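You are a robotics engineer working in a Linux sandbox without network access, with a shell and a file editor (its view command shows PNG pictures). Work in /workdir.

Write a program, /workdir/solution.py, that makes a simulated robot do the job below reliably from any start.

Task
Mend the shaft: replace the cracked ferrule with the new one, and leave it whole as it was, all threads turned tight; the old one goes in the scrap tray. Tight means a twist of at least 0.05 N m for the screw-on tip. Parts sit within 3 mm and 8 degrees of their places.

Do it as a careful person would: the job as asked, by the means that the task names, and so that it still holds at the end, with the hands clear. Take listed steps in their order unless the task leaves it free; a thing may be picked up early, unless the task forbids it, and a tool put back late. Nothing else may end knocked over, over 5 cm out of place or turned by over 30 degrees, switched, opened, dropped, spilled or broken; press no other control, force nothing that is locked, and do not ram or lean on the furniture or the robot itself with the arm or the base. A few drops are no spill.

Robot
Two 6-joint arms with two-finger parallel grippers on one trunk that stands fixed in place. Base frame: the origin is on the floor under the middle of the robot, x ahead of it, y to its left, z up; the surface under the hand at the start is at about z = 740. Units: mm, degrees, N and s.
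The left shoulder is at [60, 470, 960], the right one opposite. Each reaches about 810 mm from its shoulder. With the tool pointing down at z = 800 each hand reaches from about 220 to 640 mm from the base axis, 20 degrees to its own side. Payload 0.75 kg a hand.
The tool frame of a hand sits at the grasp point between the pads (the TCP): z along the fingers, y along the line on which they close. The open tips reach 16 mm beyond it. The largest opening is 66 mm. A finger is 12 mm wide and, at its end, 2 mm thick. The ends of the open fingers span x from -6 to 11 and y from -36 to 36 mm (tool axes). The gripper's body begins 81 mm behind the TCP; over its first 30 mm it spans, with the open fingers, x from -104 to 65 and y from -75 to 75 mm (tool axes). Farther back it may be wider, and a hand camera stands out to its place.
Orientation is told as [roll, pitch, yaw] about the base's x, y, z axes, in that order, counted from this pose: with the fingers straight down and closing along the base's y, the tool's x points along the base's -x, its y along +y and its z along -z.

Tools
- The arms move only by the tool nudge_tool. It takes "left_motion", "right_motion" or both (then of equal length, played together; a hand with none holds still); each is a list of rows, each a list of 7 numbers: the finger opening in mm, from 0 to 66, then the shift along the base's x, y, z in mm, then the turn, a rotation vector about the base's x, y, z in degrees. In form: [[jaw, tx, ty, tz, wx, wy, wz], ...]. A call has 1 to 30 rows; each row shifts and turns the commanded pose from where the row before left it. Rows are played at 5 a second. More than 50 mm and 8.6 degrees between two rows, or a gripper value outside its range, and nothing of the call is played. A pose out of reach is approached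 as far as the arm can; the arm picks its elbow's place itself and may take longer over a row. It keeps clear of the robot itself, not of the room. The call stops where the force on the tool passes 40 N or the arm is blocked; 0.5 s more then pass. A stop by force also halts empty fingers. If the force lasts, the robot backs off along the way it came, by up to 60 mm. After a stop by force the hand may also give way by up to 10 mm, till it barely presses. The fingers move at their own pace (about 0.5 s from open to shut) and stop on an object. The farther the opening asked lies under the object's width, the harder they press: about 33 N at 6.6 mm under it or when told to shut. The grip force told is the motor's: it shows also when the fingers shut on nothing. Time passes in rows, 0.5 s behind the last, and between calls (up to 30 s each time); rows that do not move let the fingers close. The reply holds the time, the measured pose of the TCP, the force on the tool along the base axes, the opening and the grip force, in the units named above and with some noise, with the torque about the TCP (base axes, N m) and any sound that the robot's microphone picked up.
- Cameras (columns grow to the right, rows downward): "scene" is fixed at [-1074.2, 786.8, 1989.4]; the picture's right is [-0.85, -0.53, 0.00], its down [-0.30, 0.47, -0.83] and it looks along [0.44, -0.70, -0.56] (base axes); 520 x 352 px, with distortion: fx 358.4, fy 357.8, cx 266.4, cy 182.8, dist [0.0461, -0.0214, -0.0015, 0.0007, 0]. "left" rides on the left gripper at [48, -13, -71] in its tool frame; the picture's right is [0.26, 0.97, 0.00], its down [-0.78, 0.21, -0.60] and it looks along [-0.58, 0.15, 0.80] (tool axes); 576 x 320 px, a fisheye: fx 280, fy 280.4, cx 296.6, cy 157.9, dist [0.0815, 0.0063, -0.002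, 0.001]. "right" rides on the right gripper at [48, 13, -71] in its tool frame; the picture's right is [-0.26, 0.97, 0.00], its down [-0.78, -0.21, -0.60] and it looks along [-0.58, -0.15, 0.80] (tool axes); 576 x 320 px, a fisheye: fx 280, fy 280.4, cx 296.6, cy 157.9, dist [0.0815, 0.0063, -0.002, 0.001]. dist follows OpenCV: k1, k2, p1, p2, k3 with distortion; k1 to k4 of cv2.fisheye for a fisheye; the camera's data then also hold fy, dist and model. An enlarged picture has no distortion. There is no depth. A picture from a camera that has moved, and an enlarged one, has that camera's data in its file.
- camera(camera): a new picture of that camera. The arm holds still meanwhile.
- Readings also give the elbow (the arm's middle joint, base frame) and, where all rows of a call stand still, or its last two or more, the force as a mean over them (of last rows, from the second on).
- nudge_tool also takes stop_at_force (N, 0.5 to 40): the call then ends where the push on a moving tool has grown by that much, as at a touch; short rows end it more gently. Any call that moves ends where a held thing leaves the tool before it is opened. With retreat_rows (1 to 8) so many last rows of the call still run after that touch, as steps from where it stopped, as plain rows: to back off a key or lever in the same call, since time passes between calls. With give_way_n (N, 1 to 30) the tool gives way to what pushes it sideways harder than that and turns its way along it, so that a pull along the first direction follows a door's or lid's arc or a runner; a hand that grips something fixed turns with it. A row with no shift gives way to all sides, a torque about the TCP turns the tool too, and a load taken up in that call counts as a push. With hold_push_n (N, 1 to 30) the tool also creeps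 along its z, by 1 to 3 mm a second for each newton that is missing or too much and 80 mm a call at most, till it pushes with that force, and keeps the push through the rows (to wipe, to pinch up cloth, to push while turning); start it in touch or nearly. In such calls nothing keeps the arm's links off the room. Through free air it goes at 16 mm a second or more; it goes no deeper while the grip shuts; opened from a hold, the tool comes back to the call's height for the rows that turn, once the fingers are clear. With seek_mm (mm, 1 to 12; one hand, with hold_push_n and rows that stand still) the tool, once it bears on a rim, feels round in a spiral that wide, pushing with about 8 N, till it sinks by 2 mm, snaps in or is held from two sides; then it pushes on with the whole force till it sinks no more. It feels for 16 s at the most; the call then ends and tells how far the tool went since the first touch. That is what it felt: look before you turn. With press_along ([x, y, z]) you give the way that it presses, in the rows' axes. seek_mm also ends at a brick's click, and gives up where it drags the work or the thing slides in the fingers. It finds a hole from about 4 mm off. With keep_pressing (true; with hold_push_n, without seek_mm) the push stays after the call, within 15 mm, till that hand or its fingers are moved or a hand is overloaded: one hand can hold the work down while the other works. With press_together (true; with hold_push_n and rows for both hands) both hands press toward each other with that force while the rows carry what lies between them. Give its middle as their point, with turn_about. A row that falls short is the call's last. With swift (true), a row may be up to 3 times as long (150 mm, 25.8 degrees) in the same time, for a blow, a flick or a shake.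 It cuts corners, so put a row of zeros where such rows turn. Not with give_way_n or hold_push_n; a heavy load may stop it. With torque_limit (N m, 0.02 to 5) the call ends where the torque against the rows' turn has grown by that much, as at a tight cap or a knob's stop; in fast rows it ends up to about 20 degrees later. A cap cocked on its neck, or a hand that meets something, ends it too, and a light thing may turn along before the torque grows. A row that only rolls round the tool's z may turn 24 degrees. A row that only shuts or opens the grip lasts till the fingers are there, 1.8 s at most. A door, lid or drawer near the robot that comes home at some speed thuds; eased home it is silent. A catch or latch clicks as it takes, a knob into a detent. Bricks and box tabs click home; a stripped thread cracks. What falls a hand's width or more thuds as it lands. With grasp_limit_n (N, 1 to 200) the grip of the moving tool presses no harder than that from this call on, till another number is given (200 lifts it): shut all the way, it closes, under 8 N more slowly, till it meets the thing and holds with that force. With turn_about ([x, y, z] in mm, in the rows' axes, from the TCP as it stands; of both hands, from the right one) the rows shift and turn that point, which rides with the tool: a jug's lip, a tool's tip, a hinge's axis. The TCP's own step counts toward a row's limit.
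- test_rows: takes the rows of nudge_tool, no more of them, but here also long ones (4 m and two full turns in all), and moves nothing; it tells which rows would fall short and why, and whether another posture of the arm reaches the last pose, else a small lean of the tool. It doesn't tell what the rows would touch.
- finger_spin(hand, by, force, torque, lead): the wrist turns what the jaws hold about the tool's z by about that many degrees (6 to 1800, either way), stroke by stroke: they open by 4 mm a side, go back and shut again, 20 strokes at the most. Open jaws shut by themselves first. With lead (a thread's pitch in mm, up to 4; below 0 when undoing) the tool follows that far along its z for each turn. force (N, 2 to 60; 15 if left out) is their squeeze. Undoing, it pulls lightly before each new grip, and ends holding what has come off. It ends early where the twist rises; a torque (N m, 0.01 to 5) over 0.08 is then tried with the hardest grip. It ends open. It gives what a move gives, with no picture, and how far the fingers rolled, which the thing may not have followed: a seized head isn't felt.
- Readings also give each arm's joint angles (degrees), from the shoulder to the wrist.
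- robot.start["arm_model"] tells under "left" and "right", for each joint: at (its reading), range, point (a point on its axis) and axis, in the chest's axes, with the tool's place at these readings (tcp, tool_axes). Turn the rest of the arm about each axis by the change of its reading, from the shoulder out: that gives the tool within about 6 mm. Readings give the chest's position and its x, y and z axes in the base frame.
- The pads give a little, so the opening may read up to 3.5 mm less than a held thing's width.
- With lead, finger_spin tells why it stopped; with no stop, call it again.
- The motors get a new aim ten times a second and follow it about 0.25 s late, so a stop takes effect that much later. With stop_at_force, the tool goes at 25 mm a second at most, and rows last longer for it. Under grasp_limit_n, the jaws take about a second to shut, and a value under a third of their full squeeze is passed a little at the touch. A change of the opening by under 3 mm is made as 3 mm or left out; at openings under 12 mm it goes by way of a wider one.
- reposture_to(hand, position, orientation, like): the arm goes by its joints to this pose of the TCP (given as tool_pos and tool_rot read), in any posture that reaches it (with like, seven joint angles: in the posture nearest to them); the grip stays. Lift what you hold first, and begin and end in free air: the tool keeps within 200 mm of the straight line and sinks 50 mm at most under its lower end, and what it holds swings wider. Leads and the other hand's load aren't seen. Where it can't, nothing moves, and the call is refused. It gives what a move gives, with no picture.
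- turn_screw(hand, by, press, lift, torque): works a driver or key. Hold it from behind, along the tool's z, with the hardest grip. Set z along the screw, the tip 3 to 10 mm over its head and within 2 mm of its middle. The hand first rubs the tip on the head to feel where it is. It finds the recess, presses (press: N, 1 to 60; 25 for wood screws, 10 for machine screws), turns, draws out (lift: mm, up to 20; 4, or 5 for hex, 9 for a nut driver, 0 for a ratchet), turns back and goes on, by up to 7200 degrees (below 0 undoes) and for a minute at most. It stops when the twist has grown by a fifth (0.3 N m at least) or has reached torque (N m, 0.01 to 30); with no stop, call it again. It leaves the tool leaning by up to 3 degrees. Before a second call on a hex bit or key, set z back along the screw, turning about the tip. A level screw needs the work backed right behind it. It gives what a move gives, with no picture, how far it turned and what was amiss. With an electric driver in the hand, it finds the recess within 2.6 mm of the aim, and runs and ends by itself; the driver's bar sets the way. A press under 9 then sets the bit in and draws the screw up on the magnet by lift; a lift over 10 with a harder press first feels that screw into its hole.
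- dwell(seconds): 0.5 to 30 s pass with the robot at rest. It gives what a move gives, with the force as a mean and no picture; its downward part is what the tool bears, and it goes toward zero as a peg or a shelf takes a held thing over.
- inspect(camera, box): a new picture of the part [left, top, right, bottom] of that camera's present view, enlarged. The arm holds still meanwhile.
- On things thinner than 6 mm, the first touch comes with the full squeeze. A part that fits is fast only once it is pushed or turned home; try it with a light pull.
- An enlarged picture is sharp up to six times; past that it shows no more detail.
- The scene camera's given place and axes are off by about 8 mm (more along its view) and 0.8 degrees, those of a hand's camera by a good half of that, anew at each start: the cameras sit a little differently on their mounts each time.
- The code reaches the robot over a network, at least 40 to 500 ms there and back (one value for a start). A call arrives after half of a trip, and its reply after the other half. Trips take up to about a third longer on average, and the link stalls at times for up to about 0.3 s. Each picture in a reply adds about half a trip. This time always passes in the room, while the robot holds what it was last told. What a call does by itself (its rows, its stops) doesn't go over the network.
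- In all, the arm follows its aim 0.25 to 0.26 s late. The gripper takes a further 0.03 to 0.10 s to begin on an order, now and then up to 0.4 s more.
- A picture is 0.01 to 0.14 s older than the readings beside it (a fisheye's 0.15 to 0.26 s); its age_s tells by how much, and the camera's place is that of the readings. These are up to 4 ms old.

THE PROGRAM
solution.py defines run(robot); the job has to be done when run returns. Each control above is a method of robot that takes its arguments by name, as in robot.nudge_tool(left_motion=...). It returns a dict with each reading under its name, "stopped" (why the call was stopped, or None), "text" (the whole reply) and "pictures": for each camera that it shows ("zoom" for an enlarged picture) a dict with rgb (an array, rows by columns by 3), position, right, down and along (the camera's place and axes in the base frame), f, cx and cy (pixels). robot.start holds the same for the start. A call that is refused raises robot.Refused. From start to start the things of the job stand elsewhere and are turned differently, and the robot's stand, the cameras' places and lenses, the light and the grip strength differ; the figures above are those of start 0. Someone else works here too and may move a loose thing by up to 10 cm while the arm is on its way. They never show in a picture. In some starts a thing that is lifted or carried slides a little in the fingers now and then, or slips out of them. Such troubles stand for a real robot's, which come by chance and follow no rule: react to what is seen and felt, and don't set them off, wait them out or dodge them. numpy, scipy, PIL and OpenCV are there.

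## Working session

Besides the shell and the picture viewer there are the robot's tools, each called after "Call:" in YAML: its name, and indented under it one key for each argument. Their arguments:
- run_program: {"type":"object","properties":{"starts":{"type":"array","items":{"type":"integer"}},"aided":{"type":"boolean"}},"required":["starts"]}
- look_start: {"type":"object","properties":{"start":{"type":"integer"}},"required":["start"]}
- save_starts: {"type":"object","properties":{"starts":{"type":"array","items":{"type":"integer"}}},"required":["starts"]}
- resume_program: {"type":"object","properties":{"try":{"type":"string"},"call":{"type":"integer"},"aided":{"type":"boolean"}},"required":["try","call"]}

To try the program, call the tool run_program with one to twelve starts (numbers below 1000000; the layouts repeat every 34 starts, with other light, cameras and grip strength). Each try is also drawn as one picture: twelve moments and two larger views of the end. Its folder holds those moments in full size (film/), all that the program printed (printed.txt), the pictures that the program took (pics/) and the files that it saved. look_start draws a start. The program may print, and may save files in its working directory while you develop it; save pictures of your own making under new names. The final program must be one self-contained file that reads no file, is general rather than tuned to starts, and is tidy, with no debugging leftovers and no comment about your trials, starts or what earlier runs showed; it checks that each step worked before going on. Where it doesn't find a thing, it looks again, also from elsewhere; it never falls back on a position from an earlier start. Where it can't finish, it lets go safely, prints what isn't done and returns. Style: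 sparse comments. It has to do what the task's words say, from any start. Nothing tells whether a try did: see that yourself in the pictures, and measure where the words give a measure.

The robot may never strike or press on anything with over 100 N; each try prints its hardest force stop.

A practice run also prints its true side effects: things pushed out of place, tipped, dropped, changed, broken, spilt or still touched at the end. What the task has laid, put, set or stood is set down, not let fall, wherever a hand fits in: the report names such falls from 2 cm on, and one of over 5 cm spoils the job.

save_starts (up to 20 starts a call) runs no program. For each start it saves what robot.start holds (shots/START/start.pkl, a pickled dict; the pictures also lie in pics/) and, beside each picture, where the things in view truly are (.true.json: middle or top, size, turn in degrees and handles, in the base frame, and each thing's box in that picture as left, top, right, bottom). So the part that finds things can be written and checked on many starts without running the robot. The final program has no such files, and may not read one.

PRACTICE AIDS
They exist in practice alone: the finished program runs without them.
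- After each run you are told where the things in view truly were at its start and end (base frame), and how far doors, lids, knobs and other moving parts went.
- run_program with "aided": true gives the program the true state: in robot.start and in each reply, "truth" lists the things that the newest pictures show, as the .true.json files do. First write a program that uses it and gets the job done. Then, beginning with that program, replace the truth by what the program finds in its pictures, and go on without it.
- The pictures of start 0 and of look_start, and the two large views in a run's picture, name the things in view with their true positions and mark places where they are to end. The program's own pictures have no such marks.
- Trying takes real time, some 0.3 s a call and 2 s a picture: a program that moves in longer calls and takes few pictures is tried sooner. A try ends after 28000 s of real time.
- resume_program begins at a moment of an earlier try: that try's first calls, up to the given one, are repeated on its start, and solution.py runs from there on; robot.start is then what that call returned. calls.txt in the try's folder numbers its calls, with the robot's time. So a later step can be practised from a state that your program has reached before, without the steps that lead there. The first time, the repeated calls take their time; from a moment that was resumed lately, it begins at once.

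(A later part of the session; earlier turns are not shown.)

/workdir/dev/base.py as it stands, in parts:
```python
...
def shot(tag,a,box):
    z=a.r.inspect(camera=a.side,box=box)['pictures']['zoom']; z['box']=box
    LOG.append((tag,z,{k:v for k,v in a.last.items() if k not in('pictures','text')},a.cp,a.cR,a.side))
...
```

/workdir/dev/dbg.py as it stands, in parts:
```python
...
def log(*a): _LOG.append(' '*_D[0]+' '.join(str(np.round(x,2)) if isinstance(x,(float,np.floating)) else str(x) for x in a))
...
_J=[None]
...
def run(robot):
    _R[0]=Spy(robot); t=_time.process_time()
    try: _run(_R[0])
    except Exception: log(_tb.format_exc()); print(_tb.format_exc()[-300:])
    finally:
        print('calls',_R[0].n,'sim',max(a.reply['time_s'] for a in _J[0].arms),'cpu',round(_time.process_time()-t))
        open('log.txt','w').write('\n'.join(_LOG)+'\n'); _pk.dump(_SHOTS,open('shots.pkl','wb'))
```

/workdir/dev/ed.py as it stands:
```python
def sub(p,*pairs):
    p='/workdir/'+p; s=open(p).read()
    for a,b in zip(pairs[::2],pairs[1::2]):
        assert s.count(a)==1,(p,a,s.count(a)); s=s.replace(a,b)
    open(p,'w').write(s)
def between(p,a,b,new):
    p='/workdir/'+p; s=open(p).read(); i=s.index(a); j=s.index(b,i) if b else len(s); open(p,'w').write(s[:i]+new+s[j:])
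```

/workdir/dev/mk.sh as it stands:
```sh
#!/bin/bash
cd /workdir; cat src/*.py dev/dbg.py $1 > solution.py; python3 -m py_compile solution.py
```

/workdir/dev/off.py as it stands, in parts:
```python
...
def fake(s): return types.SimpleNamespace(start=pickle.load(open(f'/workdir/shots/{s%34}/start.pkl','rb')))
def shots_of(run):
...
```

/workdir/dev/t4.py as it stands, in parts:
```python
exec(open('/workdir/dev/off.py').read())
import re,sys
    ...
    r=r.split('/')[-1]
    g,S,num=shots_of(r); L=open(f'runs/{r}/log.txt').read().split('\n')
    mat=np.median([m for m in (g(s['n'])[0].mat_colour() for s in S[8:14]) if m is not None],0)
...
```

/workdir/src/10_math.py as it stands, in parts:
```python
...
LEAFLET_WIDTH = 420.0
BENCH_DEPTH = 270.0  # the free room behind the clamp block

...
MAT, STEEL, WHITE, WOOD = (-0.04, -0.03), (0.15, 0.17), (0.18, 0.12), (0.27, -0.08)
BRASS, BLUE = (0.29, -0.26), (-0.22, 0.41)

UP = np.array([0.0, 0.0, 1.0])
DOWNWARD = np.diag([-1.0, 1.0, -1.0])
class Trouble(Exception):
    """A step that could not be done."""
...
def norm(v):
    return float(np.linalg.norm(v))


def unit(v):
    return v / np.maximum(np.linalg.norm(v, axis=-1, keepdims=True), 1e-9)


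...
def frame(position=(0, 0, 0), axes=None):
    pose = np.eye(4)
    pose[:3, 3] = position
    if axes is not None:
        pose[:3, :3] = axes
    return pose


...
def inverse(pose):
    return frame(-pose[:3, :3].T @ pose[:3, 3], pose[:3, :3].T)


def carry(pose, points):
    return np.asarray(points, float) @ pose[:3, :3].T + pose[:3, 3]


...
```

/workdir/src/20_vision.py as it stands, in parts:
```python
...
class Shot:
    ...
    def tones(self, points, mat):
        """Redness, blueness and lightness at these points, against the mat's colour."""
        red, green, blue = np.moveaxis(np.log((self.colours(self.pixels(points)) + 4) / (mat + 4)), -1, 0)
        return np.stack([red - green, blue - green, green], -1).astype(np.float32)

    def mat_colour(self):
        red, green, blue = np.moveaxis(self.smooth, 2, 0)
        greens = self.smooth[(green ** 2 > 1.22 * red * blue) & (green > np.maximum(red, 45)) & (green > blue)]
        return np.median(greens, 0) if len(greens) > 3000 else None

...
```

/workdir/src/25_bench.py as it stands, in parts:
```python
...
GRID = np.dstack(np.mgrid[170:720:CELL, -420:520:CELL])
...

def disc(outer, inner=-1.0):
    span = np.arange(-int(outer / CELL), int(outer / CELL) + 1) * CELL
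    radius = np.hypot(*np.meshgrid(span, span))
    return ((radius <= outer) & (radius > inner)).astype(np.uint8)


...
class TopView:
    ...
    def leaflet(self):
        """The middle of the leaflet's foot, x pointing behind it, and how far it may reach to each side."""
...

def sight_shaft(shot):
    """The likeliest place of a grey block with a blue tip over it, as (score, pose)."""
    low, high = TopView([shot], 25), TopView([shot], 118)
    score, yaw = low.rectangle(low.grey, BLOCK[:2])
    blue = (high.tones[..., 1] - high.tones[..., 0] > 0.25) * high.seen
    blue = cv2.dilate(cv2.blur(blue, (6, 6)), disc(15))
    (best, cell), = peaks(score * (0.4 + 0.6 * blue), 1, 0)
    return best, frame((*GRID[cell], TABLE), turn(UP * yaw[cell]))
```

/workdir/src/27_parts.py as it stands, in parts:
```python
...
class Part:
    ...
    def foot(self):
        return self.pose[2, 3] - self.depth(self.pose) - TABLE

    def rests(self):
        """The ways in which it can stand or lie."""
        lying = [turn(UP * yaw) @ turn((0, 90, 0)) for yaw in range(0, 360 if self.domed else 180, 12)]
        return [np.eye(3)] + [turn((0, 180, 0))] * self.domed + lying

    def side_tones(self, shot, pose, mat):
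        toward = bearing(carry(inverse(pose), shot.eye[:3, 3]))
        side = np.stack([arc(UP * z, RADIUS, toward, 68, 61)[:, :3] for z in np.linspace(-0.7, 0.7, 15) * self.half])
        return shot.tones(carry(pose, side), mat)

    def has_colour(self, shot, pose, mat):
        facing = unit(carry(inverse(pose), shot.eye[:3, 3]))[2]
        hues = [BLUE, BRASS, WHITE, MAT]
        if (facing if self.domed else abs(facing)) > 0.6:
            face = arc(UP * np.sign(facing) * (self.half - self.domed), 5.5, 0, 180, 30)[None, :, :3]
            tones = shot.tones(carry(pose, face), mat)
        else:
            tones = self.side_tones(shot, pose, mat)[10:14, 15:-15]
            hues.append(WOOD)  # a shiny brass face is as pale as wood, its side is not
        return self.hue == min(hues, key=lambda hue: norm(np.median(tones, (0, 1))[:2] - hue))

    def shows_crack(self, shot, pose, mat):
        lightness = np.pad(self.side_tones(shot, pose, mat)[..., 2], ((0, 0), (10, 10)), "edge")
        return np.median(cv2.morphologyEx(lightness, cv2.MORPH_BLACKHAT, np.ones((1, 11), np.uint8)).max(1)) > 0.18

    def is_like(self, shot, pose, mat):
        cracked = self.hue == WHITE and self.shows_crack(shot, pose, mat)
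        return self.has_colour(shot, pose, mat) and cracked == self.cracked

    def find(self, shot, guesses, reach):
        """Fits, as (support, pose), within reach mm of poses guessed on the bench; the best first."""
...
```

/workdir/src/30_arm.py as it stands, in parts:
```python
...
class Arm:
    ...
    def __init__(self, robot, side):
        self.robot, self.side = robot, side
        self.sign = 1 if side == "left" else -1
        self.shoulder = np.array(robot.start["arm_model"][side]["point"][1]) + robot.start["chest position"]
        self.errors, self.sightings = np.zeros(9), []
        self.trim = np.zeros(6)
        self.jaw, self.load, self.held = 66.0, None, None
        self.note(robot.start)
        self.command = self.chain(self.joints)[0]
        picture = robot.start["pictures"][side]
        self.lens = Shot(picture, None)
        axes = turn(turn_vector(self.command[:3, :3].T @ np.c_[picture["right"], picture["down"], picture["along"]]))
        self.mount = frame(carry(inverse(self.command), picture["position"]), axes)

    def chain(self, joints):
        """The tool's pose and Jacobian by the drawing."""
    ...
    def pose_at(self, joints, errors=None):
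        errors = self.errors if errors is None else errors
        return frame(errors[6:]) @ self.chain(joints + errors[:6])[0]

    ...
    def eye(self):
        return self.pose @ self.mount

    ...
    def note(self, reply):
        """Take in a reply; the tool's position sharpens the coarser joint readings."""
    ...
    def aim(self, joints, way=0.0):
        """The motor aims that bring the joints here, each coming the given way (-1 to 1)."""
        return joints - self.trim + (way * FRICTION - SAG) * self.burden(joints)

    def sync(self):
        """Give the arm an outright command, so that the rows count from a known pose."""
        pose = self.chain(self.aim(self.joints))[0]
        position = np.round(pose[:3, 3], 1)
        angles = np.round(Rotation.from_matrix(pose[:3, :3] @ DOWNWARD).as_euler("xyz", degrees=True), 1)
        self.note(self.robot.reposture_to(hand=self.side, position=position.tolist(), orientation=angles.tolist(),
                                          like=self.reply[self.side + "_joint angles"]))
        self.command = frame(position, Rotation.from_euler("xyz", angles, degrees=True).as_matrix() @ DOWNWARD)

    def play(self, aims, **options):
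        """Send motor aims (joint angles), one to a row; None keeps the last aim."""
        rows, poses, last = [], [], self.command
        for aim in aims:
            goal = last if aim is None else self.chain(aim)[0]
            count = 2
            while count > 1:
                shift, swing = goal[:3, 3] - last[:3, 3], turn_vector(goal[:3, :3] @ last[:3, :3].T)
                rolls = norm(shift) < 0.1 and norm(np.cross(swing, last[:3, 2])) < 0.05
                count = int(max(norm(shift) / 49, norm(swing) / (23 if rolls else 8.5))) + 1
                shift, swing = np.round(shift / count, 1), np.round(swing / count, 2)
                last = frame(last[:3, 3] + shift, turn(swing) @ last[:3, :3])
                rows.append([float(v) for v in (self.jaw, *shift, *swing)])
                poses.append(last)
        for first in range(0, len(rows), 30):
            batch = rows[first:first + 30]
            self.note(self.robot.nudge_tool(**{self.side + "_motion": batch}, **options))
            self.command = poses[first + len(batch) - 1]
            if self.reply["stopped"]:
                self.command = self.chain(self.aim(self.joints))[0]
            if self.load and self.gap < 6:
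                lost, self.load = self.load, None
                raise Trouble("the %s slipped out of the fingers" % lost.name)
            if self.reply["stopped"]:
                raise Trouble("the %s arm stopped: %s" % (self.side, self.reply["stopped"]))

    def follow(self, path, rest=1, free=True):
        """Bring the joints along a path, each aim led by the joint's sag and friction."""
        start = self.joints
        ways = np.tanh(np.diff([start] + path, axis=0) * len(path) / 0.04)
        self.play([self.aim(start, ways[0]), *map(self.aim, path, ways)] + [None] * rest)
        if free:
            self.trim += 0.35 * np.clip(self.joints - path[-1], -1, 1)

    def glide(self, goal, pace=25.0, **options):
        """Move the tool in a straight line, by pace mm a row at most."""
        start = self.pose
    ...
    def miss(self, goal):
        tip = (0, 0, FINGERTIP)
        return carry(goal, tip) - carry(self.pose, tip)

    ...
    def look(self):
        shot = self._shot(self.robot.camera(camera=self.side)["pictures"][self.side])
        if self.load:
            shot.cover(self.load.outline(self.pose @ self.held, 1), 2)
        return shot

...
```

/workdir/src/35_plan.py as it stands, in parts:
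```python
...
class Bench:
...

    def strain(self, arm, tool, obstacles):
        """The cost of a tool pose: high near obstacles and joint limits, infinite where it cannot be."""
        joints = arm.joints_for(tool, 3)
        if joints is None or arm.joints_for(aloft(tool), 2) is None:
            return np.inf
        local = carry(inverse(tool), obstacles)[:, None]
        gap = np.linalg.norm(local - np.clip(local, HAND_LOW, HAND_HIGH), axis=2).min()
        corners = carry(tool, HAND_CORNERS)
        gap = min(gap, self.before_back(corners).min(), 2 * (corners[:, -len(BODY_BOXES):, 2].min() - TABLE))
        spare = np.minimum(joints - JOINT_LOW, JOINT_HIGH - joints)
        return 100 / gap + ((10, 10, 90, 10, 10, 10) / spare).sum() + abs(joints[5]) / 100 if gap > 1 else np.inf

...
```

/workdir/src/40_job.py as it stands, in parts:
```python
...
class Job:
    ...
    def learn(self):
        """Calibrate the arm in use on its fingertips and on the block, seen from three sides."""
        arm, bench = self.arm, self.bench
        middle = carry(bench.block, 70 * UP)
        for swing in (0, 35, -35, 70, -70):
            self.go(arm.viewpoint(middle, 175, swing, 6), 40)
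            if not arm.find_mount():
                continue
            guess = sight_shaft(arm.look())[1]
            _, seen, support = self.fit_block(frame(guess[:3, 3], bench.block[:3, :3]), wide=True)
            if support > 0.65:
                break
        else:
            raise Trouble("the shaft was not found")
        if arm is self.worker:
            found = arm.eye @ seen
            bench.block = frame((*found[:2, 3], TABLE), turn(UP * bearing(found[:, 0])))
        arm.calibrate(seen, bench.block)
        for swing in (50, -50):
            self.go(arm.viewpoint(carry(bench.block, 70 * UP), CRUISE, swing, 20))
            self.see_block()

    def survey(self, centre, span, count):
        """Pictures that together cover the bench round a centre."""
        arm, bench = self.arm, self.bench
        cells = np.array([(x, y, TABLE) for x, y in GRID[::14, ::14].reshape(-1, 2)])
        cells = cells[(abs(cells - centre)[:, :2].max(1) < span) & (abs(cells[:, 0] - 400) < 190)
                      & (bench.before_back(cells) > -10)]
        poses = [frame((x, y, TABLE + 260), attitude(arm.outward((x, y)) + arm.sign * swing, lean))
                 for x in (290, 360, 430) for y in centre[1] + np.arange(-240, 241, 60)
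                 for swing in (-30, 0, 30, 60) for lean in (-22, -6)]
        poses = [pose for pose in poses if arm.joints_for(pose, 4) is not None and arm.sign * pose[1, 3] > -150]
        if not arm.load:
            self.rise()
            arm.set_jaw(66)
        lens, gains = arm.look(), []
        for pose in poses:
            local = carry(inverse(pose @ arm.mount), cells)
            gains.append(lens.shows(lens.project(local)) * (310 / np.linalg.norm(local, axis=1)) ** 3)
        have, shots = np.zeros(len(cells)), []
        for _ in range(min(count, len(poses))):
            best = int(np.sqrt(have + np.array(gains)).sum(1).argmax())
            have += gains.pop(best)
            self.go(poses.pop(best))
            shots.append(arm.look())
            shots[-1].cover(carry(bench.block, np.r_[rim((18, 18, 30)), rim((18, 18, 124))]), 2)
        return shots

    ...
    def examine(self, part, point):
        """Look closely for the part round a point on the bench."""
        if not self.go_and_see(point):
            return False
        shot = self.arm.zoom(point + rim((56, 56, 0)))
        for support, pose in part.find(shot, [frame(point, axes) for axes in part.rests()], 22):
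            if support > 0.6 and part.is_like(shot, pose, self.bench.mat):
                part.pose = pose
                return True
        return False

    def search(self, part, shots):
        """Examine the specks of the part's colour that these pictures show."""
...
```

```bash
cd /workdir; sed -i 's/before_back/clearance/g' src/*.py; python3 - <<'E'
exec(open('/workdir/dev/ed.py').read())
between('src/35_plan.py','    def clearance','    def strain','''    def clearance(self, points):
        """How far each point is from the robot's deck, the wall and the leaflet, which leans back from its foot."""
        x, _, z = np.moveaxis(points, -1, 0)
        room = np.minimum(self.block[0, 3] + BENCH_DEPTH - x, np.maximum(x - DECK_FRONT, z - DECK_TOP))
        if self.leaflet is None:
            return room
        x, y, z = np.moveaxis(carry(inverse(self.leaflet[0]), points), -1, 0)
        return np.minimum(room, np.maximum(0.59 * z - 0.81 * x - 6, abs(y) - self.leaflet[1]))

''')
sub('src/10_math.py','BENCH_DEPTH =','DECK_FRONT, DECK_TOP = 160.0, 915.0\nBENCH_DEPTH =')
between('src/30_arm.py','            if self.reply["stopped"]:\n                self.command','    def follow','''            stop = self.reply["stopped"] or "out of reach" in self.reply["text"] and "it fell short"
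            if stop:
                self.command = self.chain(self.aim(self.joints))[0]
            if self.load and self.gap < 6:
                lost, self.load = self.load, None
                raise Trouble("the %s slipped out of the fingers" % lost.name)
            if stop:
                raise Trouble("the %s arm stopped: %s" % (self.side, stop))

''')
sub('src/30_arm.py','''        if free:
            self.trim += 0.35 * np.clip(self.joints - path[-1], -1, 1)
''','''        if free:
            if abs(self.force[2]) > 12 or norm(self.miss(self.pose_at(path[-1]))) > 25:
                raise Trouble("something is in the %s arm's way" % self.side)
            self.trim = np.clip(self.trim + 0.35 * np.clip(self.joints - path[-1], -1, 1), -2.5, 2.5)
''','''        self.note(self.robot.reposture_to(hand=self.side, position=position.tolist(), orientation=angles.tolist(),
                                          like=self.reply[self.side + "_joint angles"]))
        self.command = frame(position, Rotation.from_euler("xyz", angles, degrees=True).as_matrix() @ DOWNWARD)
''','''        with suppress(self.robot.Refused):
            self.note(self.robot.reposture_to(hand=self.side, position=position.tolist(), orientation=angles.tolist(),
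                                              like=self.reply[self.side + "_joint angles"]))
            self.command = frame(position, Rotation.from_euler("xyz", angles, degrees=True).as_matrix() @ DOWNWARD)
''','''        pose = self.chain(self.aim(self.joints))[0]
        position =''','''        self.trim = np.zeros(6)
        pose = self.chain(self.aim(self.joints))[0]
        position =''')
between('src/27_parts.py','    def has_colour','    def shows_crack','''    def has_colour(self, shot, pose, mat):
        """Whether its side, or an end that faces the camera, has its colour."""
        facing = unit(carry(inverse(pose), shot.eye[:3, 3]))[2]
        end_on = (facing if self.domed else abs(facing)) > 0.6
        end = arc(UP * np.sign(facing) * (self.half - self.domed), 5.5, 0, 180, 30)[None, :, :3]
        if end_on and nearest_hue(shot.tones(carry(pose, end), mat), (BLUE, BRASS, WHITE, MAT)) == self.hue:
            return True
        side = nearest_hue(self.side_tones(shot, pose, mat)[10:14, 15:-15], (BLUE, BRASS, WHITE, MAT, WOOD))
        return side == self.hue and (self.hue == BRASS or not end_on)  # a brass end may glare

''')
sub('src/25_bench.py','def disc(','''def nearest_hue(tones, hues):
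    return min(hues, key=lambda hue: norm(np.median(tones, (0, 1))[:2] - hue))


def disc(''','def sight_shaft(shot):','def sight_shaft(shot, near=None):','''    blue = (high''','''    if near is not None:
        score *= np.linalg.norm(GRID - near[:2, 3], axis=2) < 60
    blue = (high''')
sub('src/40_job.py','guess = sight_shaft(arm.look())[1]','guess = sight_shaft(arm.look(), None if arm is self.worker else bench.block)[1]',
'''            if support > 0.6 and part.is_like(shot, pose, self.bench.mat):''','''            taken = any(norm(other.pose[:2, 3] - pose[:2, 3]) < 8 for other in self.parts
                        if other is not part and other.pose is not None)
            if support > 0.6 and not taken and part.is_like(shot, pose, self.bench.mat):''')
sub('dev/dbg.py',"print('calls',","log('TRIM',[a.trim for a in _J[0].arms]); print('calls',")
E
cat > dev/t5.py <<'E'
exec(open('/workdir/dev/off.py').read())
import re,sys
J=Job(types.SimpleNamespace(start=fake(0).start,Refused=KeyError)); P={p.name:p for p in J.parts}
for r in sys.argv[1:]:
    r=r.split('/')[-1]
    g,S,num=shots_of(r); L=open(f'runs/{r}/log.txt').read().split('\n')
    mat=np.median([m for m in (g(s['n'])[0].mat_colour() for s in S[8:14]) if m is not None],0); k=0
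    for i,l in enumerate(L):
        m=re.search(r'FIND #(\d+) (collar) ([\d.]+) \[(.*?)\] tilt',l)
        if m and float(m.group(3))>0.6 and 'examine' in L[i+1] and k<1:
            k+=1
            part=P[m.group(2)]; point=np.array(m.group(4).split(),float); shot,a,s=g(int(m.group(1)))
            sup,pose=part.find(shot,[frame(point,ax) for ax in part.rests()],10)[0]
            end = arc(UP * 4, 5.5, 0, 180, 30)[None, :, :3]; t=part.side_tones(shot,pose,mat)
            print(r,round(sup,2),part.is_like(shot,pose,mat),np.median(shot.tones(carry(pose,end),mat),(0,1)),np.median(t[10:14,15:-15],(0,1)),np.median(t[5:11,15:-15],(0,1)))
E
python3 dev/t5.py runs/026_* runs/028_*
```

```text
026_start0 0.75 True [ 0.24 -0.11  0.4 ] [ 0.07 -0.36 -0.77] [ 0.06 -0.35 -0.77]
026_start25 0.83 True [ 0.26 -0.17  0.19] [ 0.1  -0.32 -0.77] [ 0.09 -0.32 -0.77]
026_start30 0.83 True [ 0.23 -0.14  0.24] [ 0.13 -0.35 -0.78] [ 0.12 -0.34 -0.79]
026_start6 0.66 True [ 0.18 -0.22 -0.55] [ 0.29 -0.26 -0.24] [ 0.29 -0.26 -0.26]
026_start8 0.81 True [ 0.23 -0.15  0.21] [ 0.11 -0.33 -0.64] [ 0.11 -0.32 -0.64]
028_start0 0.73 True [ 0.24 -0.1   0.35] [ 0.07 -0.37 -0.82] [ 0.06 -0.36 -0.83]
028_start17 0.8 True [ 0.23 -0.12  0.36] [ 0.1  -0.31 -0.77] [ 0.09 -0.3  -0.79]
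028_start19 0.73 True [ 0.24 -0.16  0.07] [ 0.09 -0.33 -0.76] [ 0.08 -0.32 -0.75]
028_start2 0.73 True [ 0.17 -0.03  0.36] [ 0.12 -0.38 -0.87] [ 0.1  -0.37 -0.88]
028_start33 0.75 True [ 0.22 -0.1   0.32] [ 0.11 -0.32 -0.82] [ 0.1  -0.32 -0.82]
028_start6 0.74 True [ 0.27 -0.18  0.22] [ 0.09 -0.33 -0.71] [ 0.06 -0.32 -0.72]
028_start7 0.78 True [ 0.27 -0.19  0.08] [ 0.09 -0.34 -0.69] [ 0.08 -0.33 -0.69]
```

```bash
cd /workdir; python3 - <<'E'
exec(open('/workdir/dev/ed.py').read())
between('src/27_parts.py','    def has_colour','    def shows_crack','''    def has_colour(self, shot, pose, mat):
        facing = unit(carry(inverse(pose), shot.eye[:3, 3]))[2]
        if self.hue != BRASS and (facing if self.domed else abs(facing)) > 0.6:  # a brass end glares
            end = arc(UP * np.sign(facing) * (self.half - self.domed), 5.5, 0, 180, 30)[None, :, :3]
            tones = shot.tones(carry(pose, end), mat)
        else:
            tones = self.side_tones(shot, pose, mat)[10:14, 15:-15]
        return self.hue == min((BLUE, BRASS, WHITE, MAT, WOOD), key=lambda hue: norm(np.median(tones, (0, 1))[:2] - hue))

''')
between('src/25_bench.py','def nearest_hue','def disc(','')
sub('src/10_math.py','(0.29, -0.26)','(0.22, -0.28)')
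E
python3 dev/t5.py runs/026_* runs/028_* | cut -c1-22 | tr '\n' ' '; dev/mk.sh
```

```text
026_start0 0.75 True [ 026_start25 0.83 True  026_start30 0.83 True  026_start6 0.66 True [ 026_start8 0.81 True [ 028_start0 0.73 True [ 028_start17 0.8 True [ 028_start19 0.73 True  028_start2 0.73 True [ 028_start33 0.75 True  028_start6 0.74 True [ 028_start7 0.78 True [ 
```

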